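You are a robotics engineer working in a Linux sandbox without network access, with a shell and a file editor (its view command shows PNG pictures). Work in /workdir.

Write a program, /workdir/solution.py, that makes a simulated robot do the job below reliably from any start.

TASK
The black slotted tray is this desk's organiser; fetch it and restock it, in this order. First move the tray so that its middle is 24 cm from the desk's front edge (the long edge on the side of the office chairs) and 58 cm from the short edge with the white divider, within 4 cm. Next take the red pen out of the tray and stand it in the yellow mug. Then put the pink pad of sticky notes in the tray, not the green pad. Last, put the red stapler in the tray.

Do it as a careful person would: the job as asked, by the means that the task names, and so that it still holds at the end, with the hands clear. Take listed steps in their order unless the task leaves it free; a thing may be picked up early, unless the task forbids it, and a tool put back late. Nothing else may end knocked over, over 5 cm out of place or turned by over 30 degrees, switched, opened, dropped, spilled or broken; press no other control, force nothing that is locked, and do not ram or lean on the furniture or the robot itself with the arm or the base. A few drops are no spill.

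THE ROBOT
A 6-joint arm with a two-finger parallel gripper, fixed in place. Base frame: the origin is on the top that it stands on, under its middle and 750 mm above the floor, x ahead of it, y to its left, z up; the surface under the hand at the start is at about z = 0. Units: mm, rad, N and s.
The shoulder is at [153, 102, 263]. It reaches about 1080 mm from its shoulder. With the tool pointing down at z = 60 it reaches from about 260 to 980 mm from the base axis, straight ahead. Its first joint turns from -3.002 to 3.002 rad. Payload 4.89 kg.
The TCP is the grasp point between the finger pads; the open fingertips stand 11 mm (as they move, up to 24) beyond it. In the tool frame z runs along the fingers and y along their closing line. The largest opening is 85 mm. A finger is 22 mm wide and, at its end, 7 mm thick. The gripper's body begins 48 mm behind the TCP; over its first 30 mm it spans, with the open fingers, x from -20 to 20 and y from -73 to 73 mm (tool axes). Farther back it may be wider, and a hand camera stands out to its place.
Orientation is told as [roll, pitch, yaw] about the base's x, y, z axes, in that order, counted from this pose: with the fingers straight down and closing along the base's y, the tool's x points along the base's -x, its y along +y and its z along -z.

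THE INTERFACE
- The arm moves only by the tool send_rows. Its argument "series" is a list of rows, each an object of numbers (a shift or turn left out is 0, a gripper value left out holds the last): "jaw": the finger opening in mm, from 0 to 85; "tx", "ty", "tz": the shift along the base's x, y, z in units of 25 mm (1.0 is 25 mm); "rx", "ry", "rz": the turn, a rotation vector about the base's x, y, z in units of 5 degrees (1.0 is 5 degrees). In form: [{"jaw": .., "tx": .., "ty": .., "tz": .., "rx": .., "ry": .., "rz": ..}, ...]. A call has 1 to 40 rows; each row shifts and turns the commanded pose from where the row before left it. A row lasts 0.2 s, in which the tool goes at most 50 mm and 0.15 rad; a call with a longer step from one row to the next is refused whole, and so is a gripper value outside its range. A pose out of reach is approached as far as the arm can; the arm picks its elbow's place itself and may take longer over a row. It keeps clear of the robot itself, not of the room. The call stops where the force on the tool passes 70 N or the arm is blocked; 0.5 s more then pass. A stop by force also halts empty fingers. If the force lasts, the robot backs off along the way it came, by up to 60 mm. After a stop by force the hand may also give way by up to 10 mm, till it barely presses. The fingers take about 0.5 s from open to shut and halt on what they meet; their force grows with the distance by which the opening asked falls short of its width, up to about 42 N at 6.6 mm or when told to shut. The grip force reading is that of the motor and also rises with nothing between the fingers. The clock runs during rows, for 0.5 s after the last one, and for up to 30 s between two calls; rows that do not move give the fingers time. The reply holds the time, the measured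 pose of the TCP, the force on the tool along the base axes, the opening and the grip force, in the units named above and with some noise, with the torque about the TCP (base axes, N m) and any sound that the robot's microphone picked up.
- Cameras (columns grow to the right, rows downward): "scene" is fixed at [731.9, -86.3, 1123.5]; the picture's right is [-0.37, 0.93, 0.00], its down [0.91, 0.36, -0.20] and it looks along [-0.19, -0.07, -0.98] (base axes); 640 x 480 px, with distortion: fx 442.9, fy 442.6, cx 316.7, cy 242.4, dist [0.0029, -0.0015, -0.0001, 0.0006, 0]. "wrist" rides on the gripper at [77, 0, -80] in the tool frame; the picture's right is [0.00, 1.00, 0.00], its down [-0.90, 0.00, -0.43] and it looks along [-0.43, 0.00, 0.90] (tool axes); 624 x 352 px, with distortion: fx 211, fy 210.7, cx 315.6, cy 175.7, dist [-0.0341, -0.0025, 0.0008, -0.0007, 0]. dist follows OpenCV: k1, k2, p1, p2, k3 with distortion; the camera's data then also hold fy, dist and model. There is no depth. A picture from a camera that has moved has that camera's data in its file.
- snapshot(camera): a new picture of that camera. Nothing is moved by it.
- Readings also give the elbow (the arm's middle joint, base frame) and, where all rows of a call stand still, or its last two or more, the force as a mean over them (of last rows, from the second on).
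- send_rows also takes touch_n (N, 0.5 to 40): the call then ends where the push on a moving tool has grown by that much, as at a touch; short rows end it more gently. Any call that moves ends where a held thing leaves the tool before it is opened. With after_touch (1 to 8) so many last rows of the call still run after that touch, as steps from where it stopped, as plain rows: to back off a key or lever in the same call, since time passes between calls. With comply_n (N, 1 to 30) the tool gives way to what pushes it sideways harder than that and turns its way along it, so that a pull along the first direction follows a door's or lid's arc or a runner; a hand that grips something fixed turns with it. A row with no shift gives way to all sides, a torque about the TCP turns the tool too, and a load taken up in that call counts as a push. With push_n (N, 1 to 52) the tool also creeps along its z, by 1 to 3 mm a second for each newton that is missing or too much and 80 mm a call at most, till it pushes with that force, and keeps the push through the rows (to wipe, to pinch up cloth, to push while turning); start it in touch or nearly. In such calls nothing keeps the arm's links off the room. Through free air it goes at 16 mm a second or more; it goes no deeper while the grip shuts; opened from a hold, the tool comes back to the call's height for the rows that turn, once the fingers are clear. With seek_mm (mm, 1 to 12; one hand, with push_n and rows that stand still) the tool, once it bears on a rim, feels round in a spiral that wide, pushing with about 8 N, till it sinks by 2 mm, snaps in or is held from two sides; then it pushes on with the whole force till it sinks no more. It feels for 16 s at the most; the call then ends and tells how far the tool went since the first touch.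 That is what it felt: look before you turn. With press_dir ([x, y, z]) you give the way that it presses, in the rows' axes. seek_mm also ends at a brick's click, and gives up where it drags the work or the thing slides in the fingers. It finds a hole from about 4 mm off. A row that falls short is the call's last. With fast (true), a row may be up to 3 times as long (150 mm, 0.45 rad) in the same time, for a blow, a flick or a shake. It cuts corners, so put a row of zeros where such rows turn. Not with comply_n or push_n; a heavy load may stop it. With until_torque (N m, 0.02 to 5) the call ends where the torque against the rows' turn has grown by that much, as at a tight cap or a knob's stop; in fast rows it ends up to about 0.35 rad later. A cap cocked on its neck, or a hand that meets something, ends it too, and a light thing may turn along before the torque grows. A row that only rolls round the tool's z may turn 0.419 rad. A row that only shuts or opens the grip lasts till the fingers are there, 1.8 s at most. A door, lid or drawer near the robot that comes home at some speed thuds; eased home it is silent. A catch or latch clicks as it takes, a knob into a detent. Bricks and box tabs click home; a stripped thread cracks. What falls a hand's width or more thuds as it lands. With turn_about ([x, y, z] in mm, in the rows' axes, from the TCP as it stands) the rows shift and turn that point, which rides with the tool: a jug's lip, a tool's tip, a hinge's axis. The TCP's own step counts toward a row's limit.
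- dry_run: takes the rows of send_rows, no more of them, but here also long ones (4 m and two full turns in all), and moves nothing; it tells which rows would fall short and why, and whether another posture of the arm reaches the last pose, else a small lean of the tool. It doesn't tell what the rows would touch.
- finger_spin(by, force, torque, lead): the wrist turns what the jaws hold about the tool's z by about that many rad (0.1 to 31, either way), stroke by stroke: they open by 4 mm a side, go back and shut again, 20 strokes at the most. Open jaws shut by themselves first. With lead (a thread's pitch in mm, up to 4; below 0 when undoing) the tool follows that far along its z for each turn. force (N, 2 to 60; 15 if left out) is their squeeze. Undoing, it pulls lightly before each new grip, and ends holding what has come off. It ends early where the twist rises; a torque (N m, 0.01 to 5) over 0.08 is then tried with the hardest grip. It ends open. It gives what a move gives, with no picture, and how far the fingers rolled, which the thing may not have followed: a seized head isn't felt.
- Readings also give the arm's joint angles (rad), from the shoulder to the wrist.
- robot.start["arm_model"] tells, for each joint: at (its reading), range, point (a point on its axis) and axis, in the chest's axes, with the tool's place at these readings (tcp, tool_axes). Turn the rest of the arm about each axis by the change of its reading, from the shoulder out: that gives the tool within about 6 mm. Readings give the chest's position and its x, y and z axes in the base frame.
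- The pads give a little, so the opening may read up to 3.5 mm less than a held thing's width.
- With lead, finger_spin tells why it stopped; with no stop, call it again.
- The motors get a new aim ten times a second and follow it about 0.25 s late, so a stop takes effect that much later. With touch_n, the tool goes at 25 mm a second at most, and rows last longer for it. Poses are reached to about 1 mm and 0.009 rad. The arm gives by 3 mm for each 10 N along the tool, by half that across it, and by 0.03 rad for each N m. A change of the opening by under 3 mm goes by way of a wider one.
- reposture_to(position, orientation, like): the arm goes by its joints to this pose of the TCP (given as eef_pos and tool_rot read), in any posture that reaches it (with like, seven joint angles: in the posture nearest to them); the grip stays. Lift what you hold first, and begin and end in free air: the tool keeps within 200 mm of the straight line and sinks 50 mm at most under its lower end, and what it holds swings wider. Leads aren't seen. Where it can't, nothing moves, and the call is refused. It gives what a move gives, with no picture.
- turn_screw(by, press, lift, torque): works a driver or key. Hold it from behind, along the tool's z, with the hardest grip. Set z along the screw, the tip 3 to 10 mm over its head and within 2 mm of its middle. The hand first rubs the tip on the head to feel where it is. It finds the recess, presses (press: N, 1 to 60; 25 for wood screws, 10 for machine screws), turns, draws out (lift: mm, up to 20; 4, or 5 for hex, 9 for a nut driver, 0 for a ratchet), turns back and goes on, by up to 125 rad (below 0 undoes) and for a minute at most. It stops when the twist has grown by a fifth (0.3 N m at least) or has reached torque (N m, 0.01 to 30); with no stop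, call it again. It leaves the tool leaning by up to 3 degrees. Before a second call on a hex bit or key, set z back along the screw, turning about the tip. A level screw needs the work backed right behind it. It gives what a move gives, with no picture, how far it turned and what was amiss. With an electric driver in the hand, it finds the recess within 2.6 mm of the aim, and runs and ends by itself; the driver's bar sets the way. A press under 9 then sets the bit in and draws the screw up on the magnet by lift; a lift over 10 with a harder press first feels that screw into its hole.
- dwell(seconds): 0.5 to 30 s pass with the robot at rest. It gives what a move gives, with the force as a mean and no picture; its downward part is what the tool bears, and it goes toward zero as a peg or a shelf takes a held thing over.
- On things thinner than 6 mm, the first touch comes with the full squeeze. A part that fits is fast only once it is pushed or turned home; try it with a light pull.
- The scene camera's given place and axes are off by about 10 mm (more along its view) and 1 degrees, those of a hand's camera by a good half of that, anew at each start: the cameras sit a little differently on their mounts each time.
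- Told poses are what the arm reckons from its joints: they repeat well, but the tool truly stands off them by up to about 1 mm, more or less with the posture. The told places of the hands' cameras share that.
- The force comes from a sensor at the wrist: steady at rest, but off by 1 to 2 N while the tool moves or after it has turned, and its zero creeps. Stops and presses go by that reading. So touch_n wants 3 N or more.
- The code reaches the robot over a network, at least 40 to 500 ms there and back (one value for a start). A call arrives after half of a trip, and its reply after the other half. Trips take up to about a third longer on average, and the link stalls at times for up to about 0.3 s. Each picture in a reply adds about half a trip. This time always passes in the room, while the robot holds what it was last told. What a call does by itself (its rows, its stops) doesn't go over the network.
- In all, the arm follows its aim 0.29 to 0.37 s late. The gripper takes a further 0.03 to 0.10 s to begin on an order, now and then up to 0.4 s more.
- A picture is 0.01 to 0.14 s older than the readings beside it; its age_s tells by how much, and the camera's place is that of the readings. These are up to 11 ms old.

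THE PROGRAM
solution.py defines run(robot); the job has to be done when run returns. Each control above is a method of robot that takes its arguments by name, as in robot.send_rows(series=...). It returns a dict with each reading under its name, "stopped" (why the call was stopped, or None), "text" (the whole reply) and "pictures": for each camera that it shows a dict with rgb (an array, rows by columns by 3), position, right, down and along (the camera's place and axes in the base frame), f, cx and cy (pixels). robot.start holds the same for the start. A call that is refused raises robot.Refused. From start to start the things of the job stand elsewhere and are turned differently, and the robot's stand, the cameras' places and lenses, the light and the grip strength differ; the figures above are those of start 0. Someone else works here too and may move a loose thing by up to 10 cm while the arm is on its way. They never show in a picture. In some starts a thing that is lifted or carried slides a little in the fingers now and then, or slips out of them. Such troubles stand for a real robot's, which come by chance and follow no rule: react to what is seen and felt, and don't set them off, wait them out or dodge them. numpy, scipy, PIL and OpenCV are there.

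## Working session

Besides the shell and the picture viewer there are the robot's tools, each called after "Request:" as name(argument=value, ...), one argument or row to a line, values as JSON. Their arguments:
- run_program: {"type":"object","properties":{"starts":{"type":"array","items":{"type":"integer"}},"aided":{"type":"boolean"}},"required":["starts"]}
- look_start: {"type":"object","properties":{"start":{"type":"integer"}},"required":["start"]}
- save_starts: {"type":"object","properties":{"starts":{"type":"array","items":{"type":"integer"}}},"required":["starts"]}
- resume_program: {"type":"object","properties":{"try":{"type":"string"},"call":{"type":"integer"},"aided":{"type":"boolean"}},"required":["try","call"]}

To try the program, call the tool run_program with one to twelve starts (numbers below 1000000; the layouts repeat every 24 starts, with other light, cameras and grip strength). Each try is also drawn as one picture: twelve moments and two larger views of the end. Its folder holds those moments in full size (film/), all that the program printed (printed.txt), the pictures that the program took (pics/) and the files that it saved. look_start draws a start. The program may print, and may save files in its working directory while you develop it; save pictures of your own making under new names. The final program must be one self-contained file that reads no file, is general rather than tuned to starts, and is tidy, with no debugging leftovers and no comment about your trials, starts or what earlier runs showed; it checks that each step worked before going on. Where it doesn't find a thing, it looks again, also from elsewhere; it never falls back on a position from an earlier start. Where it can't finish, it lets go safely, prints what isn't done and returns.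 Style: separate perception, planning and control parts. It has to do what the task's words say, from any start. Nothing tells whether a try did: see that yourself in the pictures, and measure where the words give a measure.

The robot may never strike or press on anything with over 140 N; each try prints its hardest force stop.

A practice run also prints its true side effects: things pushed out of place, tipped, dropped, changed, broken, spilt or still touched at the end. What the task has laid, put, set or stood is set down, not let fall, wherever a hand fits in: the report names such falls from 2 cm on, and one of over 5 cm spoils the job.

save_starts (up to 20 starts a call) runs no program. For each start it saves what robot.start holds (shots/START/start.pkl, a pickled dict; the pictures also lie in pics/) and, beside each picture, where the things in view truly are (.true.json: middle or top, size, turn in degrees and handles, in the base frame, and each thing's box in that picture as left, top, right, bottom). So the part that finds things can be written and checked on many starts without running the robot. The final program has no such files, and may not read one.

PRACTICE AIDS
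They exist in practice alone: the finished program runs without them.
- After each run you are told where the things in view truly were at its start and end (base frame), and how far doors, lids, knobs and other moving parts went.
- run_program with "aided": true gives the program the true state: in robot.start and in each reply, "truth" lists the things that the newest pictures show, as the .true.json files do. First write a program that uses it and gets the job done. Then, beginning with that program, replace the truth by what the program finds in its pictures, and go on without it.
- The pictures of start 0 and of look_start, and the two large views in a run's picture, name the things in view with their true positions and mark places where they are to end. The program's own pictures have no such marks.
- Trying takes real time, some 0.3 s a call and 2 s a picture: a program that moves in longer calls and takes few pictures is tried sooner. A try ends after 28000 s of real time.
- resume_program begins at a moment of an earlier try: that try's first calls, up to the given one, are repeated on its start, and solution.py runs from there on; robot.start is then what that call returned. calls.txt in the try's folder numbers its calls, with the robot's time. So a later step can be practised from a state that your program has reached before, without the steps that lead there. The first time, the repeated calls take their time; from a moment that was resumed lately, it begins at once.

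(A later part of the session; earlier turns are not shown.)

```bash
cd /workdir && cat src/c_planning.py
```

```text
# ======================================================================================
# Planning
# ======================================================================================

# `held` is the thing's pose in the tool frame; `hover` is where the hand looks at it from.
Grip = namedtuple("Grip", "tool hover held opening width")

# How to grip each thing: the opening before and the width in the grip, the height of the
# fingertips over what it rests on, and whether that height is felt for.
GripStyle = namedtuple("GripStyle", "opening width tip_height feel")
GRIP_STYLES = {"tray": GripStyle(34.0, TRAY_WALL, 27.0, False),
               "pen": GripStyle(30.0, 2 * PEN_RADIUS, 0.5, True),
               "pink pad": GripStyle(85.0, PAD_SIDE, 0.7, True),
               "stapler": GripStyle(62.0, STAPLER_WIDTH, 2.5, False)}

TRAVEL_HEIGHT = 165.0
PEN_LEAN = 14.0


class Kinematics:
    """Closed-form inverse kinematics for the elbow-up posture in which the arm starts."""

    def __init__(self, start):
        model = start["arm_model"]
        point, axis = np.array(model["point"]), np.array(model["axis"])
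        self.pivot = point[0] + start["chest position"]
        self.upper = np.linalg.norm(np.cross(point[3] - point[1], axis[1]))
        self.fore = np.linalg.norm(np.cross(point[4] - point[3], axis[1]))
        self.offset = (point[6] - point[0]) @ axis[1]
        self.wrist = abs((point[6] - point[5]) @ axis[5])
        self.hand = abs((model["tcp"] - point[5]) @ axis[6])
        self.limits = np.degrees(np.delete(model["range"], 2, axis=0)) + (4, -4)
        self.limits[2] += (7, 2)

    def bearing(self, place):
        return np.degrees(np.arctan2(place[1] - self.pivot[1], place[0] - self.pivot[0]))

    def solve(self, tool):
        """The joint angles and the centres of the joints' housings, or None if out of reach."""
        centre = tool[:3, 3] - self.hand * tool[:3, 2] - self.pivot
        radius = np.hypot(*centre[:2])
        if radius < self.offset + 60:
            return None
        turn = np.arctan2(centre[1], centre[0]) - np.arcsin(self.offset / radius)
        out = np.array([np.cos(turn), np.sin(turn), 0.0])
        side = np.array([-out[1], out[0], 0.0])
        bend = np.cross(side, tool[:3, 2])
        if np.linalg.norm(bend) < 0.35:
            return None
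        bend /= np.linalg.norm(bend)
        knuckle = centre + self.wrist * bend
        r, z = knuckle @ out, knuckle[2]
        cosine = (r * r + z * z - self.upper ** 2 - self.fore ** 2) / (2 * self.upper * self.fore)
        if abs(cosine) > 1:
            return None
        elbow = np.arccos(cosine)
        lift = np.arctan2(r, z) - np.arctan2(self.fore * np.sin(elbow), self.upper + self.fore * cosine)
        joints = np.degrees([turn, lift, elbow, lift + elbow - np.arctan2(bend[2], -bend @ out),
                             np.arccos(side @ tool[:3, 2]),
                             np.arctan2(-bend @ tool[:3, 1], bend @ tool[:3, 0])])
        if (joints < self.limits[:, 0]).any() or (joints > self.limits[:, 1]).any():
            return None
        housings = [150 * side, knuckle, knuckle - self.offset * side, centre]
        return joints, self.pivot + np.array(housings)

    def heading_and_tilt(self, tool):
        """A tool's turn as a yaw within the last joint's range and a tilt (rotation vector)."""
        axis = np.cross(-UP, tool[:3, 2])
        size = np.linalg.norm(axis)
        tilt = axis / max(size, 1e-9) * np.arctan2(size, -tool[2, 2])
        yaw = yaw_of(Rotation.from_rotvec(-tilt).as_matrix() @ (tool @ TOOL_DOWN)[:3, :3])
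        centre = tool[:3, 3] - self.hand * tool[:3, 2]
        radius = max(np.hypot(*(centre - self.pivot)[:2]), self.offset)
        turn = self.bearing(centre) - np.degrees(np.arcsin(self.offset / radius))
        return turn + wrapped(yaw - turn), tilt

    def glide(self, start, end, step, turn_step=7.5):
        """Poses along a straight move that starts and ends gently, without its start."""
        (yaw0, tilt0), (yaw1, tilt1) = map(self.heading_and_tilt, (start, end))
        shift = end[:3, 3] - start[:3, 3]
        turn = abs(yaw1 - yaw0) + np.degrees(np.linalg.norm(tilt1 - tilt0))
        count = int(np.ceil(1.5 * max(np.linalg.norm(shift) / step, turn / turn_step, 0.1)))
        poses = []
        for t in np.arange(1, count + 1) / count:
            share = t * t * (3 - 2 * t)
            frame = shifted(np.eye(4), start[:3, 3] + share * shift)
            frame[:3, :3] = Rotation.from_rotvec(tilt0 + share * (tilt1 - tilt0)).as_matrix()
            poses.append(frame @ pose(yaw=yaw0 + share * (yaw1 - yaw0)) @ TOOL_DOWN)
        return poses


@lru_cache(maxsize=None)
def hand_points(gap):
    return np.concatenate([surface_points(finger_boxes(gap), 6), surface_points(HAND_BODY, 13)])


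@lru_cache(maxsize=None)
def thing_points(name):
    floor = [[(-TRAY_HALF_LENGTH, TRAY_HALF_LENGTH), (-TRAY_HALF_WIDTH, TRAY_HALF_WIDTH), (0, 0)]]
    return surface_points(SHAPES[name].boxes + floor, 14) if name == "tray" else surface_points(
        SHAPES[name].boxes, 7)


def clearance(points, obstacles, enough=40.0):
    """The least distance from the points to the obstacles, up to `enough`."""
    least = enough
    for frame, box in obstacles:
        low, high = np.transpose(box)
        near = to_local(frame, points[points[:, 2] < frame[2, 3] + high[2] + least])
        beyond = np.maximum(low - near, near - high)
        beyond = beyond[(beyond[:, 0] < least) & (beyond[:, 1] < least)]
        if len(beyond):
            least = min(least, np.linalg.norm(np.maximum(beyond, 0), axis=1).min())
    return least


def lowest(tool, points):
    return to_world(tool, points)[:, 2].min()


def at_height(tool, points, z):
    """The pose shifted up or down so that the lowest of its points is at z."""
    return shifted(tool, (z - lowest(tool, points)) * UP)


def cheapest(options, assess):
    """The best of (cost, ...) options; `assess` gives (further cost, result) or None."""
    best, result = np.inf, None
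    for cost, *option in sorted(options, key=lambda option: option[0]):
        if cost >= best:
            break
        assessed = assess(*option)
        if assessed is not None and cost + assessed[0] < best:
            best, result = cost + assessed[0], assessed[1]
    return result


def both_ways(*values):
    return [0] + [sign * value for value in values for sign in (1, -1)]


def grip_options(name):
    """(cost, x, y, yaw, pitch, roll) of possible grips, in the thing's frame."""
    product = itertools.product
    if name == "tray":
        return [(abs(x) / 12, x, side * (TRAY_HALF_WIDTH - 3.5), yaw, 0,
                 -side * TRAY_DRAFT * np.cos(np.radians(yaw)))
                for x, side, yaw in product(both_ways(20, 40), (-1, 1), (0, 180))]
    if name == "pen":
        return [(cost + abs(pitch) / 8 + abs(roll) / 8, x, 0, yaw, pitch, roll)
                for (cost, x, yaw), pitch, roll in product(
                    ((0, -44, 0), (1.5, -36, 0), (5, 42, 180)), (0, -10, -20, -30, 8),
                    both_ways(10, 20, 30))]
    if name == "pink pad":
        return [(abs(x) / 12 + abs(pitch) / 6, x, 0, yaw, pitch, 0)
                for x, yaw, pitch in product(both_ways(12, 24), range(0, 360, 90),
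                                             both_ways(8, 16, 24, 32))]
    return [((x / 18) ** 2 + abs(pitch) / 10 + abs(roll) / 2, x, 0, yaw, pitch, roll)
            for x, yaw, pitch, roll in product(both_ways(10, 20, 30, 40), (0, 180),
                                               both_ways(6, 12, 18, 24, 30, 36), both_ways(3, 6, 10, 15))]


class Planner:
    """Chooses poses and ways that the arm reaches and that keep clear of what is known."""

    def __init__(self, kinematics, world):
        self.kinematics, self.world = kinematics, world

    def strain(self, *tools):
        """How awkward these poses are for the arm; infinite if it can't take one safely."""
        worst = 0.0
        for tool in tools:
            solved = self.kinematics.solve(tool)
            if solved is None or clearance(solved[1], self.world.room(), 80) < 70:
                return np.inf
            joints = solved[0]
            worst = max(worst, (joints[5] / 130) ** 2 + max(0, 25 - joints[2], joints[2] - 156) / 12)
        return worst

    def way_is_clear(self, waypoints, points, obstacles, margin):
        poses = [p for a, b in zip(waypoints, waypoints[1:]) for p in self.kinematics.glide(a, b, 24, 12)]
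        swept = np.concatenate([to_world(p, points) for p in poses])
        return clearance(swept, obstacles, margin) >= margin and np.isfinite(self.strain(*poses))

    def raised(self, tool, points, height):
        """The pose lifted to a height, and drawn in if it would be out of reach there."""
        high = at_height(tool, points, max(height, lowest(tool, points)))
        inward = -pose(yaw=self.kinematics.bearing(tool[:3, 3]))[:3, 0]
        drawn_in = (shifted(high, inward * by) for by in (0, 15, 30, 50, 80))
        return next((p for p in drawn_in if np.isfinite(self.strain(p))), high)

    def travel(self, start, goal, points):
        """Waypoints that lead over the things to a goal in free air."""
        obstacles = self.world.obstacles()
        if (apart(start, goal) < 150 and min(lowest(start, points), lowest(goal, points)) > 70
                and self.way_is_clear([start, goal], points, obstacles, 12)):
            return [goal]
        over = [self.raised(p, points, TRAVEL_HEIGHT) for p in (start, goal)]
        if not self.way_is_clear(over, points, obstacles, 12):
            bearing = self.kinematics.bearing((start[:3, 3] + goal[:3, 3]) / 2)
            over.insert(1, tool_pose(to_world(pose(yaw=bearing), (560, 0, 330)), bearing))
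        return over + [goal]

    def viewpoint(self, name, frame, turn=0):
        """A pose from which the hand camera sees a thing clear of the fingers, or None."""
        distance, slant = {"tray": (420, 0), "mug": (300, 32)}.get(name, (270, 8))
        bearing = self.kinematics.bearing(frame[:3, 3])
        if name == "tray":
            headings = [(cost, yaw_of(frame) + turn + by) for cost, by in ((0, 90), (0, -90), (4, 0), (4, 180))]
        else:
            headings = [(abs(by) / 40, bearing + turn + by) for by in both_ways(40, 80, 120)]

        def assess(heading, slant):
            eye = to_world(pose(*frame[:2, 3], 20, heading, -slant), distance * UP)
            tool = tool_pose(eye, heading, CAMERA_TILT - slant - 11, point=CAMERA_IN_TOOL)
            free = clearance(to_world(tool, hand_points(85)), self.world.obstacles()) > 25
            return (self.strain(tool), tool) if free and lowest(tool, hand_points(85)) > 75 else None

        return cheapest([(cost + more / 10, heading, slant + more)
                         for cost, heading in headings for more in (0, 12, 24, 36)], assess)

    def grip(self, name, frame):
        """The best grip on a thing at this pose, or None."""
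        style, obstacles = GRIP_STYLES[name], self.world.obstacles(name)
        tip = (0, 0, fingertip(style.width) - 4)

        def assess(opening, x, y, yaw, pitch, roll):
            def tool_with(roll):
                local = tool_pose((x, y, 0), yaw, pitch, roll, tip)
                return frame @ at_height(local, hand_points(style.width), style.tip_height)

            tool = tool_with(roll)
            hover = tool @ (pose(60, 0, -200) if name == "tray" else pose(z=-105))
            cost = self.strain(tool, hover, shifted(tool, 80 * UP), shifted(tool, -6 * UP))
            if not np.isfinite(cost):
                return None
            hand = to_world(tool, np.concatenate([hand_points(opening), hand_points(style.width)]))
            room = clearance(np.concatenate([hand + z * UP for z in (-3, 20, 45)]), obstacles, 12)
            body = to_world(tool, surface_points(HAND_BODY, 10))
            if room < 1.5 or clearance(body, [(frame, box) for box in SHAPES[name].boxes]) < 3:
                return None
            if name == "tray":
                cost += to_local(self.world.desk.frame, tool[:3, 3])[1] / 50
            held = np.linalg.inv(tool if name == "tray" else tool_with(0)) @ frame
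            return cost + (12 - room) ** 2 / 20, Grip(tool, hover, held, opening, style.width)

        openings = {style.opening: 0, min(style.opening, style.width + 10): 1.5}
        return cheapest([(cost + more, opening, *option) for cost, *option in grip_options(name)
                         for opening, more in openings.items()], assess)

    def tray_mark(self):
        return self.world.desk.frame @ pose(FROM_DIVIDER_EDGE, FROM_FRONT_EDGE)

    def tray_contents(self):
        tray = self.world["tray"]
        return [name for name, seen in self.world.seen.items() if in_tray(tray, seen.pose[:3, 3])]

    def tray_spot(self, grip, ignoring=()):
        """The pose nearest to the mark where the tray fits, turned a little if need be."""
        obstacles = self.world.obstacles(*self.tray_contents(), *ignoring)
        mark = pose(*self.tray_mark()[:2, 3], yaw=yaw_of(self.world["tray"]))

        def assess(*change):
            spot = slid(mark, change)
            tool = spot @ np.linalg.inv(grip.held)
            room = clearance(to_world(spot, thing_points("tray")), obstacles, 12)
            if room < 5 or clearance(to_world(tool, hand_points(grip.opening)), obstacles) < 5:
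                return None
            return ((12 - room) / 2, spot) if np.isfinite(self.strain(tool)) else None

        shifts = [(0, 0)] + [(r * np.cos(t), r * np.sin(t)) for r in (6, 12, 18, 24)
                             for t in np.radians(range(0, 360, 45))]
        return cheapest([((x * x + y * y) / 130 + (turn / 14) ** 2, x, y, turn)
                         for x, y in shifts for turn in both_ways(5, 10, 15, 20, 25)], assess)

    def spot_among(self, name, grip, options):
        """The cheapest of (cost, pose) options where a held thing can be set down and let go."""
        obstacles = self.world.obstacles(name)

        def assess(spot):
            tool = spot @ np.linalg.inv(grip.held)
            room = clearance(to_world(spot, thing_points(name)), obstacles, 22)
            if room < 7:
                return None
            hand = to_world(tool, hand_points(grip.opening))
            room = min(room, clearance(np.concatenate([hand, hand + 30 * UP]), obstacles, 22))
            return (self.strain(tool) + (22 - room) / 4, spot) if room > 6 else None

        return cheapest(options, assess)

    def spot_in_tray(self, name, grip):
        """The pad goes towards the closed end, the stapler across the open one."""
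        tray = self.world["tray"]
        best_x, square = (-70, 90) if name == "pink pad" else (80, 180)
        options = [(abs(x - best_x) / 30 + abs(y) / 30 + ((yaw - 90) % square > 0) + (yaw % 90 > 0),
                    tray @ pose(x, y, TRAY_FLOOR, yaw)) for x in range(-100, 111, 15)
                   for y in both_ways(25, 50, 70) for yaw in range(0, 360, 30)]
        return self.spot_among(name, grip, options)

    def spot_aside(self, name, grip):
        """A free place on the desk, away from the tray and from its mark."""
        desk, here, mark = self.world.desk, self.world[name], self.tray_mark()
        places = [slid(here, (x, y, 0)) for x in range(-300, 301, 50) for y in range(-300, 301, 50)]
        return self.spot_among(name, grip, [
            (apart(spot, here) / 60, spot) for spot in places if apart(spot, mark) > 300
            and on_desk(desk, spot[:3, 3], 90) and not in_tray(self.world["tray"], spot[:3, 3])])

    def carry(self, name, grip, spot):
        """The lowest clear way for a gripped thing to above its spot, as waypoints, or None."""
        to_tool = np.linalg.inv(grip.held)
        start, goal, here = grip.tool, spot @ to_tool, self.world[name]
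        points = np.concatenate([hand_points(grip.width), to_world(grip.held, thing_points(name))])
        if name == "tray":
            obstacles = self.world.obstacles(*self.tray_contents())
            middle = shifted(start, (goal[:3, 3] - start[:3, 3]) / 2)
            detours = [[shifted(middle, (x, y, 0))] for x in both_ways(60, 120, 180)
                       for y in both_ways(60, 120, 180)]
            routes = [[]] + sorted(detours, key=lambda via: apart(via[0], start) + apart(via[0], goal))
        else:
            obstacles, tray = self.world.obstacles(name), self.world["tray"]
            _, y, _ = to_local(tray, here[:3, 3])

            def before_tray(like, out, y):
                place = to_world(tray, (TRAY_HALF_LENGTH + out, y, 0))
                return pose(*place, yaw_of(like)) @ to_tool

            routes = [[]] + [[before_tray(spot, out, 0)] for out in (60, 110, 160)]
            routes += [[before_tray(here, out, y + side * np.sign(y)), before_tray(spot, out, 0)]
                       for side in (0, 40) for out in (70, 120)]
        load = to_world(grip.held, thing_points(name))
        for height in (14, 24, 34, 50, 80, 115, TRAVEL_HEIGHT):
            ends = [at_height(p, load, height) for p in (start, goal)]
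            margin = min(clearance(to_world(p, points), obstacles, 12) for p in ends) - 1
            for route in routes:
                way = [ends[0]] + [at_height(p, load, height) for p in route] + [ends[1]]
                if self.way_is_clear(way, points, obstacles, max(margin, 5)):
                    return way
        return None

    def pen_drop(self, held, mug):
        """The tool pose that stands a held pen on the mug's floor, leaning to the rim, or None."""
        ends = to_world(held, [(x * PEN_LENGTH / 2, 0, PEN_RADIUS) for x in (-1, 1)])
        foot, head = sorted(ends, key=lambda end: end[0])
        pitch = np.degrees(np.arctan2(head[0] - foot[0], foot[2] - head[2]))
        obstacles = self.world.obstacles("pen")
        hand = hand_points(GRIP_STYLES["pen"].opening)

        def assess(heading, lean):
            ahead = MUG_RADIUS - 15 - (MUG_HEIGHT - MUG_FLOOR) * np.tan(np.radians(lean))
            place = to_world(pose(*mug[:2, 3], MUG_FLOOR, heading), (ahead, 0, 0))
            tool = tool_pose(place, heading, pitch - lean, point=foot)
            cost = self.strain(tool, shifted(tool, 120 * UP))
            if not np.isfinite(cost):
                return None
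            room = clearance(to_world(tool, hand), obstacles, 10)
            twist = abs(self.kinematics.solve(tool)[0][4] - 90)
            return (cost + (10 - room) / 3 + twist / 60, tool) if room > 3 else None

        along_desk = yaw_of(self.world.desk.frame) + 180
        return cheapest([(abs(by) / 40 + abs(more) / 3, along_desk + by, PEN_LEAN + more)
                         for by in both_ways(15, 30, 45, 60, 90) for more in both_ways(4, 8)], assess)
```

```bash
cd /workdir && cat src/d_control.py src/e_job.py src/z_dev.py build.sh
```

```text
# ======================================================================================
# Control
# ======================================================================================

class Setback(Exception):
    """An action didn't work out; it may after a fresh look."""


class Arm:
    """Moves the tool along poses, works the fingers and takes pictures."""

    def __init__(self, robot, kinematics):
        self.robot, self.kinematics = robot, kinematics
        self.reading = robot.start
        self.mount = np.eye(4)
        self.white = {}

    @property
    def tool(self):
        return tool_pose(self.reading["eef_pos"], *np.degrees(self.reading["tool_rot"])[::-1])

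    @property
    def gap(self):
        return float(np.clip(self.reading["finger_gap"], 0, 85))

    def look(self, camera="wrist"):
        picture = self.robot.snapshot(camera=camera)["pictures"][camera]
        hand = (self.tool, self.gap, self.mount) if camera == "wrist" else ()
        view = View(picture, self.white.get(camera), *hand)
        self.white[camera] = view.white
        return view

    def rows(self, poses):
        rows = []
        for a, b in zip([self.tool] + poses, poses):
            turn = Rotation.from_matrix(b[:3, :3] @ a[:3, :3].T).as_rotvec(degrees=True)
            values = np.r_[(b[:3, 3] - a[:3, 3]) / 25, turn / 5].tolist()
            rows.append(dict(zip(("tx", "ty", "tz", "rx", "ry", "rz"), values)))
        return rows

    def send(self, rows, **options):
        """Runs rows and tells why they were stopped, if they were."""
        for first in range(0, len(rows), 40):
            try:
                self.reading = self.robot.send_rows(series=rows[first:first + 40], **options)
            except self.robot.Refused as refusal:
                raise Setback(f"a move was refused: {refusal}") from refusal
            if self.reading["stopped"]:
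                return self.reading["stopped"]
        return None

    def move(self, *waypoints, step=45.0, jaw=None):
        """Goes through free air from waypoint to waypoint, by at most `step` a row."""
        for goal in waypoints:
            if np.allclose(goal, self.tool, atol=(0.01, 0.01, 0.01, 0.8)) and jaw is None:
                continue
            rows = self.rows(self.kinematics.glide(self.tool, goal, step))
            if jaw is not None:
                rows[0]["jaw"], jaw = float(jaw), None
            stopped = self.send(rows)
            if stopped or np.linalg.norm(goal[:3, 3] - self.tool[:3, 3]) > 8:
                raise Setback(f"a move ended early ({stopped or 'it fell short'})")

    def rise(self, by):
        self.send([{"tz": float(by) / 25}])

    def lower(self, z, force=4.0):
        """Sinks slowly to a height of the TCP; tells whether a touch ended that."""
        depth = self.tool[2, 3] - z
        count = max(int(np.ceil(depth / 3)), 1)
        return bool(self.send([{"tz": float(-depth / count / 25)}] * count, touch_n=force))

    def touch_down(self, z, beyond, force=4.0):
        """Sinks until a touch that is expected at z; tells how far above z that came.

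        An early stop is tried once more, as the force reading wavers while the tool moves.
        """
        if self.lower(z - beyond, force) and self.tool[2, 3] > z + 2.5:
            self.lower(z - beyond, force)
        return self.tool[2, 3] - z

    def fingers(self, *openings):
        """Takes the fingers through these openings and lets them settle."""
        self.send([{"jaw": float(np.clip(jaw, 0, 85))} for jaw in openings] + [{}])


# ======================================================================================
# The job
# ======================================================================================

ATTEMPTS = 6
BYSTANDERS = ("pink pad", "green pad", "stapler", "black pen", "mug")

# Places of the hand camera (x, y, z, heading, pitch), counted from the desk's front edge
# abreast of the robot: two that show the divider and the back, two that show the rest.
OVERVIEWS = ((240, 500, 480, 80, 25), (340, 560, 420, 105, 18),
             (680, 330, 470, 0, 20), (780, 280, 440, -90, 15))

# Places of the TCP round a pad (heading, ahead, to the left, height) that bring the pad
# into different parts of the picture.
CALIBRATION_VIEWS = ((-80, 0, 130, 130), (-80, 60, -130, 130), (0, 0, 0, 115),
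                     (70, 70, 140, 170), (70, -10, -140, 170))


class Job:
    """Does the steps in their order and checks each with a fresh look."""

    def __init__(self, robot):
        self.kinematics = Kinematics(robot.start)
        self.arm = Arm(robot, self.kinematics)
        self.world = World(None)
        self.planner = Planner(self.kinematics, self.world)
        self.load = None
        self.fallen = set()
        self.steps = {
            "move the tray to its place": (self.tray_is_placed, self.move_tray),
            "stand the red pen in the mug": (self.pen_is_stood, self.stand_pen),
            "put the pink pad in the tray": (lambda: self.is_stocked("pink pad"),
                                             lambda: self.stock("pink pad")),
            "put the stapler in the tray": (lambda: self.is_stocked("stapler"),
                                            lambda: self.stock("stapler"))}
        self.done = set()

    # ---- Course of the job

    def run(self):
        """Goes through the steps until one pass finds that all of them hold."""
        self.survey()
        for _ in range(4):
            if not any([self.see_to(step) for step in self.steps]):
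                return

    def see_to(self, step):
        """Works at a step until it is seen to hold; tells whether there was anything to do."""
        holds, act = self.steps[step]
        self.done.discard(step)
        for attempt in range(ATTEMPTS + 1):
            try:
                if holds():
                    self.done.add(step)
                    return attempt > 0
                if attempt < ATTEMPTS:
                    act()
            except Setback as setback:
                print(f"Trying to {step}: {setback}.")
                self.let_go()
        raise Setback(f"could not {step}")

    def let_go(self):
        """Sets down whatever the hand still holds, opens it and lifts it clear."""
        arm = self.arm
        if self.load:
            name, grip = self.load
            if self.holding():
                drop = lowest(arm.tool, self.hand())
                arm.touch_down(arm.tool[2, 3] - drop, 3)
            else:
                self.fallen.add(name)
            last = arm.tool @ grip.held
            self.world.expect(name, pose(*last[:2, 3], yaw=yaw_of(last)))
            arm.fingers(grip.opening)
            self.load = None
        for _ in range(2):
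            try:
                return arm.move(self.planner.raised(arm.tool, self.hand(), TRAVEL_HEIGHT), step=25)
            except Setback as setback:
                print(f"Lifting the hand: {setback}.")

    # ---- Looking

    def hand(self):
        """Points of the hand and of what it holds, in the tool frame."""
        if self.load is None:
            return hand_points(round(self.arm.gap))
        name, grip = self.load
        return np.concatenate([hand_points(grip.width), to_world(grip.held, thing_points(name))])

    def look_from(self, tool):
        way = self.planner.travel(self.arm.tool, tool, self.hand())
        self.arm.move(*way[:-1])
        self.arm.move(way[-1], jaw=85 if self.load is None and self.arm.gap < 80 else None)
        return self.arm.look()

    def overviews(self, turn):
        """Views of the whole desk from high up; each `turn` gives other ones."""
        for x, y, z, heading, pitch in OVERVIEWS:
            yield self.look_from(self.front @ tool_pose(
                (x + 40 * turn, y - 30 * turn, z), heading + 20 * turn, pitch, point=CAMERA_IN_TOOL))

    def survey(self):
        """Calibrates the hand camera, measures the desk and finds the things on it."""
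        arm, world = self.arm, self.world
        self.front = self.rough_front_edge()
        world.desk = Desk(self.front @ pose(x=-200), 850.0)
        views = []
        for turn in range(3):
            for view in self.overviews(turn):
                world.notice(view, SHAPES)
                views.append(view)
            if self.calibrate(views[-2:]):
                for view in views:
                    view.remount(arm.mount)
                desk = measure_desk(views)
                if desk:
                    world.desk, world.seen = desk, {}
                    for view in views:
                        world.notice(view, SHAPES)
                    return
        raise Setback("could not measure the desk")

    def rough_front_edge(self):
        for bearing in (None, -50, -10):
            if bearing is not None:
                self.arm.move(tool_pose(to_world(pose(yaw=bearing), (550, 0, 400)), bearing))
            front = find_front_edge([self.arm.look("scene"), self.arm.look()])
            self.arm.white.pop("wrist")
            if front is not None:
                return front
        raise Setback("could not see the desk's front edge")

    def calibrate(self, high_views):
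        """Looks at a pad from several sides to learn how the hand camera truly sits."""
        pads = [name for name in ("green pad", "pink pad") if name in self.world.seen]
        for target in pads:
            place = self.world[target][:3, 3]
            views = list(high_views)
            for heading, ahead, left, height in CALIBRATION_VIEWS:
                tool = (pose(*place[:2], yaw=self.kinematics.bearing(place) + heading)
                        @ tool_pose((ahead, left, height)))
                if np.isfinite(self.planner.strain(tool)):
                    views.append(self.look_from(tool))
            for names in (pads, [target]):
                seen = {name: [(view, found.pose) for view in views
                               if (found := self.world.find(view, name, 0.95)) and found.match > 0.8]
                        for name in names}
                if len(seen[target]) >= 4:
                    mount, error = calibrate({name: pairs for name, pairs in seen.items() if pairs})
                    if error < 1.3:
                        self.arm.mount = mount
                        return True
            high_views = []
        return False

    def look_at(self, name, frame, turn=0):
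        """Looks closely at where a thing should be; gives the view and the sighting."""
        tool = self.planner.viewpoint(name, frame, turn)
        if tool is None:
            return None, None
        view = self.look_from(tool)
        self.world.notice(view, [other for other in BYSTANDERS if other != name])
        return view, self.world.find(view, name)

    def leads(self, name):
        """Places where a thing may be: where it last was, then where wider looks show it."""
        if name in self.world.seen:
            yield self.world[name]
        scene = (self.arm.look("scene") for _ in range(1))
        for view in itertools.chain(scene, self.overviews(0), self.overviews(2)):
            found = self.world.find(view, name)
            if found:
                yield found.pose

    def locate(self, name):
        """Finds a thing and measures its pose from close by; gives that view."""
        for frame in self.leads(name):
            for turn in (0, 0, 60):
                view, found = self.look_at(name, frame, turn)
                if found and apart(found.pose, frame) < 70 and found.visible > 0.75:
                    self.world.seen[name] = found
                    return view
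                frame = found.pose if found else frame
        self.world.seen.pop(name, None)
        raise Setback(f"the {name} is nowhere to be seen")

    # ---- Handling

    def holding(self):
        width = self.load[1].width
        return max(width - 5, 1.0) < self.arm.gap < width + 6

    def plan_grip(self, name):
        """Hovers over a thing, following it if it has moved, and gives the grip for it."""
        world, view = self.world, None
        for _ in range(5):
            grip = self.planner.grip(name, world[name])
            if grip is None:
                raise Setback(f"the hand can't get at the {name}")
            if view and apart(grip.hover, view.tool) < 35:
                return grip
            view = self.look_from(grip.hover)
            world.notice(view, [other for other in BYSTANDERS if other != name])
            found = confirm(view, name, world[name]) if name == "tray" else world.find(view, name)
            if found is None:
                break
            world.seen[name] = found
        raise Setback(f"the {name} is no longer where it was")

    def take(self, name, grip):
        """Sinks round a thing, makes sure that it is still there, and grips it."""
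        arm, style, frame = self.arm, GRIP_STYLES[name], self.world[name]
        open_hand = hand_points(grip.opening)
        top = frame[2, 3] + thing_points(name)[:, 2].max()
        arm.move(at_height(grip.tool, open_hand, TRAY_HEIGHT + 20), jaw=grip.opening)
        if top + 14 < TRAY_HEIGHT:
            arm.move(at_height(grip.tool, open_hand, top + 14), step=20)
        if style.feel:
            rest = at_height(grip.tool, open_hand, frame[2, 3])[2, 3]
            blocked = arm.touch_down(rest, 5) > 5
            arm.rise(grip.tool[2, 3] - rest)
        else:
            blocked = arm.touch_down(grip.tool[2, 3], 0, 5) > 4
        if blocked:
            raise Setback(f"the fingers met something on their way round the {name}")
        if confirm(arm.look(), name, frame) is None:
            raise Setback(f"the {name} is not between the fingers")
        arm.fingers(grip.width + 3, grip.width - 14)
        self.load = name, grip
        if not self.holding():
            raise Setback(f"the fingers closed to {arm.gap:.0f} mm, which isn't the {name}")

    def move_load(self, *waypoints, step=25.0):
        for waypoint in waypoints:
            self.arm.move(waypoint, step=step)
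            if not self.holding():
                raise Setback(f"the {self.load[0]} slipped out of the fingers")

    def transfer(self, name, grip, spot):
        """Takes a thing, carries it low to a spot and sets it down there."""
        arm = self.arm
        way = None if spot is None else self.planner.carry(name, grip, spot)
        if way is None:
            raise Setback(f"there is no free place or way for the {name}")
        self.take(name, grip)
        rest = spot @ np.linalg.inv(grip.held)
        self.move_load(*way, shifted(rest, min(way[-1][2, 3] - rest[2, 3], 25) * UP))
        early = arm.touch_down(rest[2, 3], 4, 6 if name in ("tray", "stapler") else 4)
        if not self.holding():
            raise Setback(f"the {name} slipped out of the fingers")
        arm.fingers(grip.width + 4, grip.opening)
        self.load = None
        self.fallen.discard(name)
        self.world.expect(name, spot)
        arm.move(at_height(arm.tool, self.hand(), TRAY_HEIGHT + 25), step=20)

    # ---- The tray

    def tray_is_placed(self):
        self.locate("tray")
        miss = apart(self.world["tray"], self.planner.tray_mark())
        return miss < PLACE_TOLERANCE - 12 and "tray" not in self.fallen

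    def move_tray(self):
        world, planner = self.world, self.planner
        for name in ("mug", "stapler", "pink pad"):
            if name not in world.seen:
                self.locate(name)
        grip = self.plan_grip("tray")
        spot = planner.tray_spot(grip)
        for name in ("pink pad", "stapler"):
            if spot is None and planner.tray_spot(grip, [name]) is not None:
                self.locate(name)
                grip = self.plan_grip(name)
                return self.transfer(name, grip, planner.spot_aside(name, grip))
        riders = {name: np.linalg.inv(world["tray"]) @ world[name] for name in planner.tray_contents()}
        try:
            self.transfer("tray", grip, spot)
        finally:
            tray = self.arm.tool @ grip.held if self.load else world["tray"]
            for name, place in riders.items():
                world.expect(name, pose(*tray[:2, 3], yaw=yaw_of(tray)) @ place)

    # ---- The pen

    def pen_is_stood(self):
        view = self.locate("mug")
        self.world.pen_in_mug = pen_shows_in_mug(view, self.world["mug"])
        if self.world.pen_in_mug:
            self.world.seen.pop("pen", None)
        return self.world.pen_in_mug

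    def stand_pen(self):
        arm, world = self.arm, self.world
        if "pen" not in world.seen:
            world.expect("pen", shifted(world["tray"], TRAY_FLOOR * UP))
        self.locate("pen")
        grip = self.plan_grip("pen")
        self.take("pen", grip)
        del world.seen["pen"]
        self.move_load(self.planner.raised(arm.tool, self.hand(), MUG_HEIGHT + 25))
        rest = self.aim_pen(grip)
        early = arm.touch_down(rest[2, 3], 6, 3)
        if not self.holding() or early > 15:
            self.move_load(shifted(rest, 120 * UP))
            raise Setback("the pen did not reach the mug's floor")
        arm.fingers(grip.width + 5, grip.opening)
        self.load = None
        world.pen_in_mug = True
        arm.move(shifted(arm.tool @ pose(z=-45), 25 * UP), step=12)

    def aim_pen(self, grip):
        """Brings the held pen over the mug, by how both are seen; gives its resting pose."""
        for _ in range(5):
            rest = self.planner.pen_drop(self.load[1].held, self.world["mug"])
            if rest is None:
                raise Setback("the hand can't get at the mug")
            above = shifted(rest, (MUG_HEIGHT + 15) * UP)
            if np.allclose(above, self.arm.tool, atol=(0.05, 0.05, 0.05, 4)):
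                return rest
            self.move_load(*self.planner.travel(self.arm.tool, above, self.hand()))
            view = self.arm.look()
            held = pen_in_hand(view, grip.held)
            if held is None:
                raise Setback("the pen has shifted too far in the fingers")
            self.load = "pen", grip._replace(held=held)
            self.world.notice(view, ["mug"])
        raise Setback("the pen won't come to rest over the mug")

    # ---- The pad and the stapler

    def is_stocked(self, name):
        self.locate(name)
        inside = in_tray(self.world["tray"], to_world(self.world[name], thing_points(name)), 3)
        return inside.all() and name not in self.fallen

    def stock(self, name):
        grip = self.plan_grip(name)
        self.transfer(name, grip, self.planner.spot_in_tray(name, grip))


def run(robot):
    job = Job(robot)
    try:
        job.run()
    except Setback as setback:
        print(f"Stopping: {setback}.")
    if job.world.desk:
        job.let_go()
    left = [step for step in job.steps if step not in job.done]
    print("Not done: " + "; ".join(left) + "." if left else "The job is done.")


# ---- dev hooks
import pickle, sys, time, traceback
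_log = open("log.txt", "w"); _rec = []
def L(*a): print(*a, file=_log, flush=True)
def P(T): return None if T is None else f"({T[0,3]:.1f},{T[1,3]:.1f},{T[2,3]:.1f} y{yaw_of(T):.1f})"
def TP(T): return None if T is None else f"({T[0,3]:.0f},{T[1,3]:.0f},{T[2,3]:.1f} {Rotation.from_matrix((T@TOOL_DOWN)[:3,:3]).as_euler('xyz',degrees=True).round().tolist()})"
def _wrap(cls, name, show):
    f = getattr(cls, name)
    def g(self, *a, **k):
        t = time.process_time(); r = f(self, *a, **k); L(name, show(self, a, k, r), f"[{time.process_time()-t:.1f}s]"); return r
    setattr(cls, name, g)
_wrap(Arm, "send", lambda s,a,k,r: f"n={len(a[0])} {k} t={s.reading['time']} {TP(s.tool)} gap={s.gap} g={s.reading['grip_force']} F={s.reading['ft_force']} {(r or '')[:90]} {[(x,y) for x,y in s.reading.items() if x not in _known]}")
_wrap(Planner, "grip", lambda s,a,k,r: f"{a[0]} {P(a[1])} -> {r and (TP(r.tool), r.opening)}")
_wrap(Planner, "tray_spot", lambda s,a,k,r: f"{P(r)} mark {P(s.tray_mark())}")
_wrap(Planner, "spot_in_tray", lambda s,a,k,r: P(r))
_wrap(Planner, "carry", lambda s,a,k,r: r and [TP(x) for x in r])
_wrap(Planner, "pen_drop", lambda s,a,k,r: f"held {TP(a[0])} mug {P(a[1])} {TP(r)}")
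_wrap(Job, "locate", lambda s,a,k,r: f"{a[0]} {P(s.world[a[0]])} {np.round(s.world.seen[a[0]][1:],2)}")
_wrap(Job, "survey", lambda s,a,k,r: f"desk {P(s.world.desk.frame)} {s.world.desk.depth} mount {P(s.arm.mount)} {[(n,P(x.pose)) for n,x in s.world.seen.items()]}")
_confirm = confirm
def confirm(view, name, frame):
    s = judge(view, SHAPES[name], fit(view, SHAPES[name], frame, (10, 4))); L("confirm", name, f"m={s.match:.2f} d={apart(s.pose, frame):.1f}"); return _confirm(view, name, frame)
_cal = calibrate
def calibrate(s):
    r = _cal(s); L("calibrate", {k: len(v) for k, v in s.items()}, r[1]); return r
class _Proxy:
    def __init__(s, r): s.r = r; s.job = None
    def __getattr__(s, n): return getattr(s.r, n)
    def snapshot(s, camera):
        r = s.r.snapshot(camera=camera); j = _job[0]; f = sys._getframe(2); st = []
        while f: st.append(f.f_code.co_name + (":" + f.f_locals["name"] if isinstance(f.f_locals.get("name"), str) else "")); f = f.f_back
        p = dict(r["pictures"][camera]); p["rgb"] = cv2.imencode(".png", p["rgb"])[1]
        _rec.append(dict(cam=camera, pic=p, tool=j.arm.tool, gap=j.arm.gap, mount=j.arm.mount, white=j.arm.white.get(camera), truth=r.get("truth"), by=st[:5],
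                         desk=j.world.desk and tuple(j.world.desk), seen={n: x.pose for n, x in j.world.seen.items()}, held=j.load and j.load[1].held))
        L("snap", len(_rec) - 1, camera, st[:3], [(t["name"][:7], t["centre"], t.get("yaw"), t.get("tilt")) for t in (r.get("truth") or []) if "centre" in t and "tilt" in t])
        return r
_job = []; _init = Job.__init__
def _i(s, r): _job.append(s); _init(s, r)
Job.__init__ = _i
_run = run
def print(*a, **k):
    import builtins
    builtins.print(*a, **k)
    if "file" not in k: builtins.print("PRINT", *a, file=_log)
def run(robot):
    global _known
    _known = set(robot.start) | {"joints allow a turn about the tool's z of"}
    try: _run(_Proxy(robot))
    finally: pickle.dump(_rec, open("rec.pkl", "wb")); _log.close()
cd /workdir; cat src/[a-e]_*.py > solution.py; [ "$1" = final ] || cat src/z_dev.py $2 >> solution.py; python3 -c "import ast;ast.parse(open('solution.py').read())"
```

```bash
cd /workdir && sed -n 150,255p src/b_perception.py; cat viz.py; cut -c1-330 runs/009_start0/log.txt | grep -v '^snap' | head -70
```

```text
# ---- Fitting outlines -----------------------------------------------------------------

def find_edges(view, shape, frame, reach):
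    """Pairs points of the shape's outline with the colour edges within `reach` pixels."""
    points, normals = [], []
    for part in shape.outline:
        flat = view.project(to_world(frame, part))
        hull = cv2.convexHull(flat.astype(np.float32), returnPoints=False).ravel()
        for i, j in zip(hull, np.roll(hull, -1)):
            side = flat[j] - flat[i]
            length = np.linalg.norm(side)
            if length > 0.5:
                count = int(np.clip(length / 3, 1, 40))
                share = (np.arange(count)[:, None] + 0.5) / count
                normal = np.array([side[1], -side[0]]) / length
                normal *= np.copysign(1, normal @ (flat[i] - flat.mean(0)))
                points.append(part[i] + share * (part[j] - part[i]))
                normals.append(np.tile(normal, (count, 1)))
    points, normals = np.concatenate(points), np.concatenate(normals)
    start = view.project(to_world(frame, points))
    steps = np.arange(-reach - 2, reach + 2.1, 0.5)
    lines = start[:, None] + steps[:, None] * normals[:, None]
    fall = -2 * ndimage.gaussian_filter1d(sample(view.strength(shape.colour), lines), 1.6, order=1)
    fall *= ndimage.minimum_filter1d(sample(view.valid, lines), 9) > 0.99
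    best = (fall * (1 - 0.4 * np.abs(steps) / reach))[:, 4:-4].argmax(1) + 4
    before, peak, after = (fall[np.arange(len(best)), best + k] for k in (-1, 0, 1))
    finer = np.clip(0.5 * (after - before) / np.maximum(2 * peak - before - after, 1e-6), -1, 1)
    outer = sample(view.draw(shape.outline, frame), (start + 2.5 * normals)[None])[0] < 0.5
    keep = outer & (np.minimum(before, after) > 0.05)
    pixels = start + (steps[best] + 0.5 * finer)[:, None] * normals
    return Edges(view, points[keep], normals[keep], pixels[keep])


def edge_errors(edges, frame, camera=None):
    seen = edges.view.project(to_world(frame, edges.points), camera)
    return ((edges.pixels - seen) * edges.normals).sum(1)


def slid(frame, change):
    """A pose shifted along the level and turned about the upright through its origin."""
    moved = pose(yaw=change[2]) @ frame
    moved[:3, 3] = frame[:3, 3] + (change[0], change[1], 0.0)
    return moved


def fit(view, shape, frame, reaches=(14, 7, 3)):
    """Slides a shape on its level until its outline lies on the picture's edges."""
    for reach in reaches:
        edges = find_edges(view, shape, frame, reach)
        if len(edges.points) < 8:
            break

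        def errors(change):
            return np.r_[edge_errors(edges, slid(frame, change)) - change[3],
                         change * (0.05, 0.05, 0.05, 4.0)]

        frame = slid(frame, least_squares(errors, np.zeros(4), loss="cauchy", f_scale=reach / 4,
                                          max_nfev=15).x)
    return frame


def mug_mouth(view, mug):
    cup = SHAPES["mug"].outline[0]
    return view.draw([cup[cup[:, 2] == MUG_HEIGHT] * (0.97, 0.97, 1)], mug)


def coloured_part(view, shape, frame):
    """Where a shape at this pose shows its colour; the mug is white inside."""
    drawn = view.draw(shape.outline, frame)
    return drawn & ~mug_mouth(view, frame) if shape is SHAPES["mug"] else drawn


def judge(view, shape, frame):
    """How well a shape at this pose agrees with the picture, and how much of it shows."""
    drawn = coloured_part(view, shape, frame)
    shown = drawn & view.valid
    probes = view.project(to_world(frame, np.concatenate(shape.outline)))
    framed = sample(view.framed, probes[None]).mean()
    found = view.mask(shape.colour) & grown(drawn, 3 + int(0.1 * np.sqrt(drawn.sum())))
    match = (shown & found).sum() / max((shown | found).sum(), 1)
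    return Sighting(frame, match, framed * shown.sum() / max(drawn.sum(), 1),
                    np.linalg.norm(frame[:3, 3] - view.camera[:3, 3]))


def calibrate(sightings):
    """The error of the hand camera's mount, from pads that were seen from several sides.

    `sightings` maps a pad's name to its (view, pose) pairs. Gives the correction and the
    error that is left, in pixels.
    """
    frames = {name: seen[-1][1] for name, seen in sightings.items()}
    spread = np.array([6, 6, 6, 0.7, 0.7, 0.7, 0.5])

    def frame_of(name, values):
        k = 7 + 3 * list(frames).index(name)
        return slid(frames[name], values[k:k + 3])

    def errors(values):
        mount = pose(*values[:6])
        return np.concatenate([edge_errors(edges, frame_of(name, values), edges.view.told @ mount)
                               - values[6] for name, edges in pairs] + [values[:7] / spread])

    def squared_up(frame, like):
        return frame @ pose(yaw=90 * round(wrapped(yaw_of(like) - yaw_of(frame)) / 90))
def crop(v,name,frame,size=330,edges=True,show=None,extra=None):
    sh=SHAPES[name]; q=v.project(to_world(frame,np.concatenate([corners(b) for b in sh.boxes])))
    c=(q.max(0)+q.min(0))/2; r=(q.max(0)-q.min(0)).max()*.56; s=size/(2*r)
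    M=np.array([[s,0,size/2-s*c[0]],[0,s,size/2-s*c[1]]])
    src=np.clip(v.rgb[...,::-1]*.65,0,1)**.8 if show is None else np.clip(np.dstack([show]*3),0,1)
    im=cv2.warpAffine((src*255).astype(np.uint8),M,(size,size),flags=cv2.INTER_CUBIC)
    f=lambda p:((p*s+M[:,2])*8).astype(np.int32)
    for part in sh.outline: cv2.polylines(im,[cv2.convexHull(f(v.project(to_world(frame,part))))],True,(255,255,0),1,cv2.LINE_AA,3)
    if edges:
        for p in f(find_edges(v,sh,frame,3).pixels): cv2.circle(im,tuple(map(int,p)),8,(255,0,255),-1,8,3)
    if extra is not None:
        for p in f(v.project(to_world(frame,extra))): cv2.circle(im,tuple(map(int,p)),8,(0,255,0),-1,8,3)
    return im
def sheet(ims,cols,out='tmp/a.png'):
    while len(ims)%cols: ims.append(ims[0]*0)
    cv2.imwrite(out,np.vstack([np.hstack(ims[i:i+cols]) for i in range(0,len(ims),cols)]))
send n=14 {} t=4.4 (463,125,374.8 [-0.0, 25.0, 36.0]) gap=85.0 g=0.1 F=[0.7, -1.6, 0.9]  [] [0.0s]
send n=8 {} t=7.5 (571,120,320.1 [0.0, 18.0, 61.0]) gap=85.0 g=0.1 F=[-0.2, -0.7, 0.8]  [] [0.0s]
send n=28 {} t=14.4 (665,-355,368.1 [-0.0, 20.0, -44.0]) gap=85.0 g=0.1 F=[1.1, -0.2, 0.4]  [] [0.0s]
send n=24 {} t=20.7 (632,-468,342.5 [0.0, 15.0, -134.0]) gap=85.0 g=0.1 F=[1.3, 1.2, 1.4]  [] [0.0s]
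send n=9 {} t=24.0 (646,-580,130.3 [-0.0, 0.0, -126.0]) gap=85.0 g=0.1 F=[1.1, 1.2, 0.9]  [] [0.0s]
send n=2 {} t=25.6 (645,-580,176.1 [-0.0, 0.0, -126.0]) gap=85.0 g=0.0 F=[1.0, 1.6, 0.5]  [] [0.0s]
send n=9 {} t=28.2 (399,-474,176.2 [0.0, -0.0, -127.0]) gap=85.0 g=0.1 F=[1.4, 1.1, 0.5]  [] [0.0s]
send n=2 {} t=29.4 (400,-474,130.0 [0.0, 0.0, -126.0]) gap=85.0 g=0.0 F=[0.9, 0.9, 1.2]  [] [0.0s]
send n=17 {} t=33.8 (540,-502,115.2 [0.0, 0.0, -46.0]) gap=85.0 g=0.0 F=[0.4, 0.3, 0.2]  [] [0.0s]
send n=3 {} t=35.5 (540,-502,176.7 [0.0, 0.0, -46.0]) gap=85.0 g=0.1 F=[0.6, 0.2, 0.5]  [] [0.0s]
send n=15 {} t=39.3 (548,-346,175.4 [-0.0, -0.0, 24.0]) gap=85.0 g=0.0 F=[-1.1, -1.0, 0.4]  [] [0.0s]
send n=1 {} t=40.3 (548,-346,170.5 [-0.0, -0.0, 23.0]) gap=85.0 g=0.1 F=[-0.4, -0.8, 0.6]  [] [0.0s]
send n=1 {} t=41.6 (548,-346,175.6 [-0.0, -0.0, 23.0]) gap=85.0 g=0.1 F=[-0.7, -0.5, -0.1]  [] [0.0s]
send n=10 {} t=44.4 (587,-634,176.5 [0.0, -0.0, 24.0]) gap=85.0 g=0.0 F=[-0.5, 0.6, 0.1]  [] [0.0s]
send n=1 {} t=45.4 (587,-635,170.1 [0.0, 0.0, 24.0]) gap=85.0 g=0.0 F=[-0.1, 0.5, 0.6]  [] [0.0s]
calibrate {'green pad': 7, 'pink pad': 4} 0.6329006260127363
survey desk (-205.3,27.1,0.0 y-45.1) 879.0 mount (-5.5,-2.7,5.3 y-0.2) [('tray', '(761.0,-174.3,0.0 y-44.6)'), ('pink pad', '(611.2,-417.2,0.0 y85.0)'), ('green pad', '(539.8,-493.0,0.0 y45.1)'), ('pen', '(759.8,-174.0,4.0 y-45.3)'), ('black pen', '(873.5,-685.4,0.0 y170.1)'), ('stapler', '(717.2,-595.3,0.0 y36.3)')] [5.3s]
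send n=1 {} t=49.5 (587,-635,176.1 [0.0, 0.0, 24.0]) gap=85.0 g=0.0 F=[-0.5, -0.4, -0.5]  [] [0.0s]
send n=19 {} t=54.0 (799,-135,342.4 [0.0, 15.0, 45.0]) gap=85.0 g=0.1 F=[-0.1, -1.3, 0.0]  [] [0.0s]
send n=1 {} t=55.0 (799,-135,343.3 [0.0, 15.0, 46.0]) gap=85.0 g=0.1 F=[0.6, -1.0, 0.3]  [] [0.0s]
locate tray (760.9,-175.9,0.0 y-45.0) [  0.75   1.   434.7 ] [0.4s]
grip tray (760.9,-175.9,0.0 y-45.0) -> ('(672,-264,51.8 [3.0, 0.0, -45.0])', 34.0) [0.2s]
send n=22 {} t=61.0 (623,-229,252.0 [3.0, 0.0, -45.0]) gap=85.0 g=0.0 F=[0.5, 0.9, 0.5]  [] [0.0s]
confirm tray m=0.78 d=1.3
grip tray (760.6,-174.7,0.0 y-44.9) -> ('(672,-263,51.8 [3.0, 0.0, -45.0])', 34.0) [0.2s]
tray_spot (373.9,-214.8,0.0 y-44.9) mark (373.9,-214.8,0.0 y-45.1) [0.0s]
carry ['(672,-263,65.8 [3.0, 0.0, -45.0])', '(299,-223,65.8 [3.0, 0.0, -45.0])', '(286,-303,65.8 [3.0, 0.0, -45.0])'] [1.4s]
send n=6 {} t=65.1 (673,-264,109.5 [3.0, 0.0, -45.0]) gap=34.1 g=0.0 F=[0.0, 0.2, 1.0]  [] [0.0s]
send n=20 {'touch_n': 5} t=69.9 (673,-264,51.8 [3.0, 0.0, -45.0]) gap=34.1 g=0.1 F=[0.4, 0.1, -0.2]  [] [0.0s]
confirm tray m=0.85 d=166.2
PRINT Trying to move the tray to its place: the tray is not between the fingers.
send n=9 {} t=72.9 (672,-263,189.7 [3.0, 0.0, -45.0]) gap=34.1 g=0.0 F=[0.4, -0.2, -0.4]  [] [0.0s]
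send n=22 {} t=78.2 (799,-136,342.1 [0.0, 15.0, 45.0]) gap=34.1 g=0.0 F=[0.2, -1.2, -0.3]  [] [0.0s]
send n=1 {} t=79.9 (800,-136,343.9 [-0.0, 15.0, 45.0]) gap=85.0 g=0.1 F=[0.1, -1.2, -0.9]  [] [0.0s]
locate tray (760.7,-175.7,0.0 y-44.9) [  0.75   1.   435.12] [0.3s]
grip tray (760.7,-175.7,0.0 y-44.9) -> ('(672,-264,51.8 [3.0, 0.0, -45.0])', 34.0) [0.2s]
send n=22 {} t=85.8 (623,-230,251.5 [3.0, -0.0, -45.0]) gap=85.0 g=0.1 F=[1.1, 0.8, -0.4]  [] [0.0s]
confirm tray m=0.78 d=1.0
grip tray (761.0,-174.7,0.0 y-44.9) -> ('(673,-263,51.8 [3.0, 0.0, -45.0])', 34.0) [0.2s]
tray_spot (373.9,-214.8,0.0 y-44.9) mark (373.9,-214.8,0.0 y-45.1) [0.0s]
carry ['(673,-263,65.8 [3.0, 0.0, -45.0])', '(299,-223,65.8 [3.0, 0.0, -45.0])', '(286,-303,65.8 [3.0, 0.0, -45.0])'] [1.3s]
send n=6 {} t=89.7 (672,-263,109.3 [3.0, 0.0, -45.0]) gap=34.4 g=0.1 F=[0.7, 0.7, 0.7]  [] [0.0s]
send n=20 {'touch_n': 5} t=94.5 (673,-264,51.2 [3.0, 0.0, -45.0]) gap=34.1 g=0.1 F=[0.3, -0.1, 0.4]  [] [0.0s]
confirm tray m=0.94 d=28.3
PRINT Trying to move the tray to its place: the tray is not between the fingers.
send n=9 {} t=97.5 (672,-264,189.7 [3.0, 0.0, -45.0]) gap=34.4 g=0.1 F=[-0.2, -0.8, -0.1]  [] [0.0s]
send n=22 {} t=102.7 (800,-136,343.3 [-0.0, 15.0, 45.0]) gap=34.4 g=0.1 F=[-0.4, -2.0, -1.1]  [] [0.0s]
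send n=1 {} t=104.3 (800,-136,343.0 [0.0, 14.0, 45.0]) gap=85.0 g=0.1 F=[-0.6, -1.2, -1.7]  [] [0.0s]
locate tray (760.9,-175.7,0.0 y-45.0) [  0.75   1.   433.58] [0.4s]
grip tray (760.9,-175.7,0.0 y-45.0) -> ('(673,-264,51.8 [3.0, 0.0, -45.0])', 34.0) [0.2s]
send n=22 {} t=110.2 (623,-229,251.6 [3.0, 0.0, -45.0]) gap=85.0 g=0.1 F=[0.1, -0.1, 0.0]  [] [0.0s]
confirm tray m=0.75 d=1.6
grip tray (761.2,-174.1,0.0 y-45.0) -> ('(673,-263,51.8 [3.0, 0.0, -45.0])', 34.0) [0.2s]
tray_spot (373.9,-214.8,0.0 y-45.0) mark (373.9,-214.8,0.0 y-45.1) [0.0s]
carry ['(673,-263,65.8 [3.0, 0.0, -45.0])', '(299,-223,65.8 [3.0, 0.0, -45.0])', '(286,-303,65.8 [3.0, 0.0, -45.0])'] [1.2s]
send n=6 {} t=114.0 (672,-263,109.5 [3.0, -0.0, -45.0]) gap=34.4 g=0.0 F=[0.0, -0.7, -1.0]  [] [0.0s]
send n=20 {'touch_n': 5} t=118.8 (673,-263,51.8 [3.0, -0.0, -45.0]) gap=34.4 g=0.1 F=[-0.1, 0.5, 0.0]  [] [0.0s]
confirm tray m=0.83 d=172.1
PRINT Trying to move the tray to its place: the tray is not between the fingers.
send n=9 {} t=121.8 (672,-263,189.4 [3.0, -0.0, -45.0]) gap=34.4 g=0.1 F=[0.4, -0.4, -0.5]  [] [0.0s]
send n=22 {} t=127.0 (799,-136,342.9 [0.0, 15.0, 45.0]) gap=34.4 g=0.0 F=[-0.7, -1.3, -0.2]  [] [0.0s]
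send n=1 {} t=128.6 (800,-136,343.0 [0.0, 15.0, 45.0]) gap=85.0 g=0.1 F=[-0.6, -1.2, -0.9]  [] [0.0s]
locate tray (760.9,-175.8,0.0 y-45.0) [  0.72   1.   434.3 ] [0.4s]
grip tray (760.9,-175.8,0.0 y-45.0) -> ('(672,-264,51.8 [3.0, 0.0, -45.0])', 34.0) [0.2s]
send n=22 {} t=134.6 (622,-230,251.7 [3.0, 0.0, -45.0]) gap=85.0 g=0.2 F=[-0.1, 0.9, 0.0]  [] [0.0s]
confirm tray m=0.76 d=1.7
grip tray (761.0,-174.1,0.0 y-45.0) -> ('(673,-262,51.8 [3.0, 0.0, -45.0])', 34.0) [0.2s]
tray_spot (373.9,-214.8,0.0 y-45.0) mark (373.9,-214.8,0.0 y-45.1) [0.0s]
carry ['(673,-262,65.8 [3.0, 0.0, -45.0])', '(299,-223,65.8 [3.0, 0.0, -45.0])', '(285,-303,65.8 [3.0, 0.0, -45.0])'] [1.2s]
send n=6 {} t=138.5 (673,-262,109.7 [3.0, -0.0, -45.0]) gap=34.1 g=0.0 F=[-0.5, 0.3, -0.7]  [] [0.0s]
```

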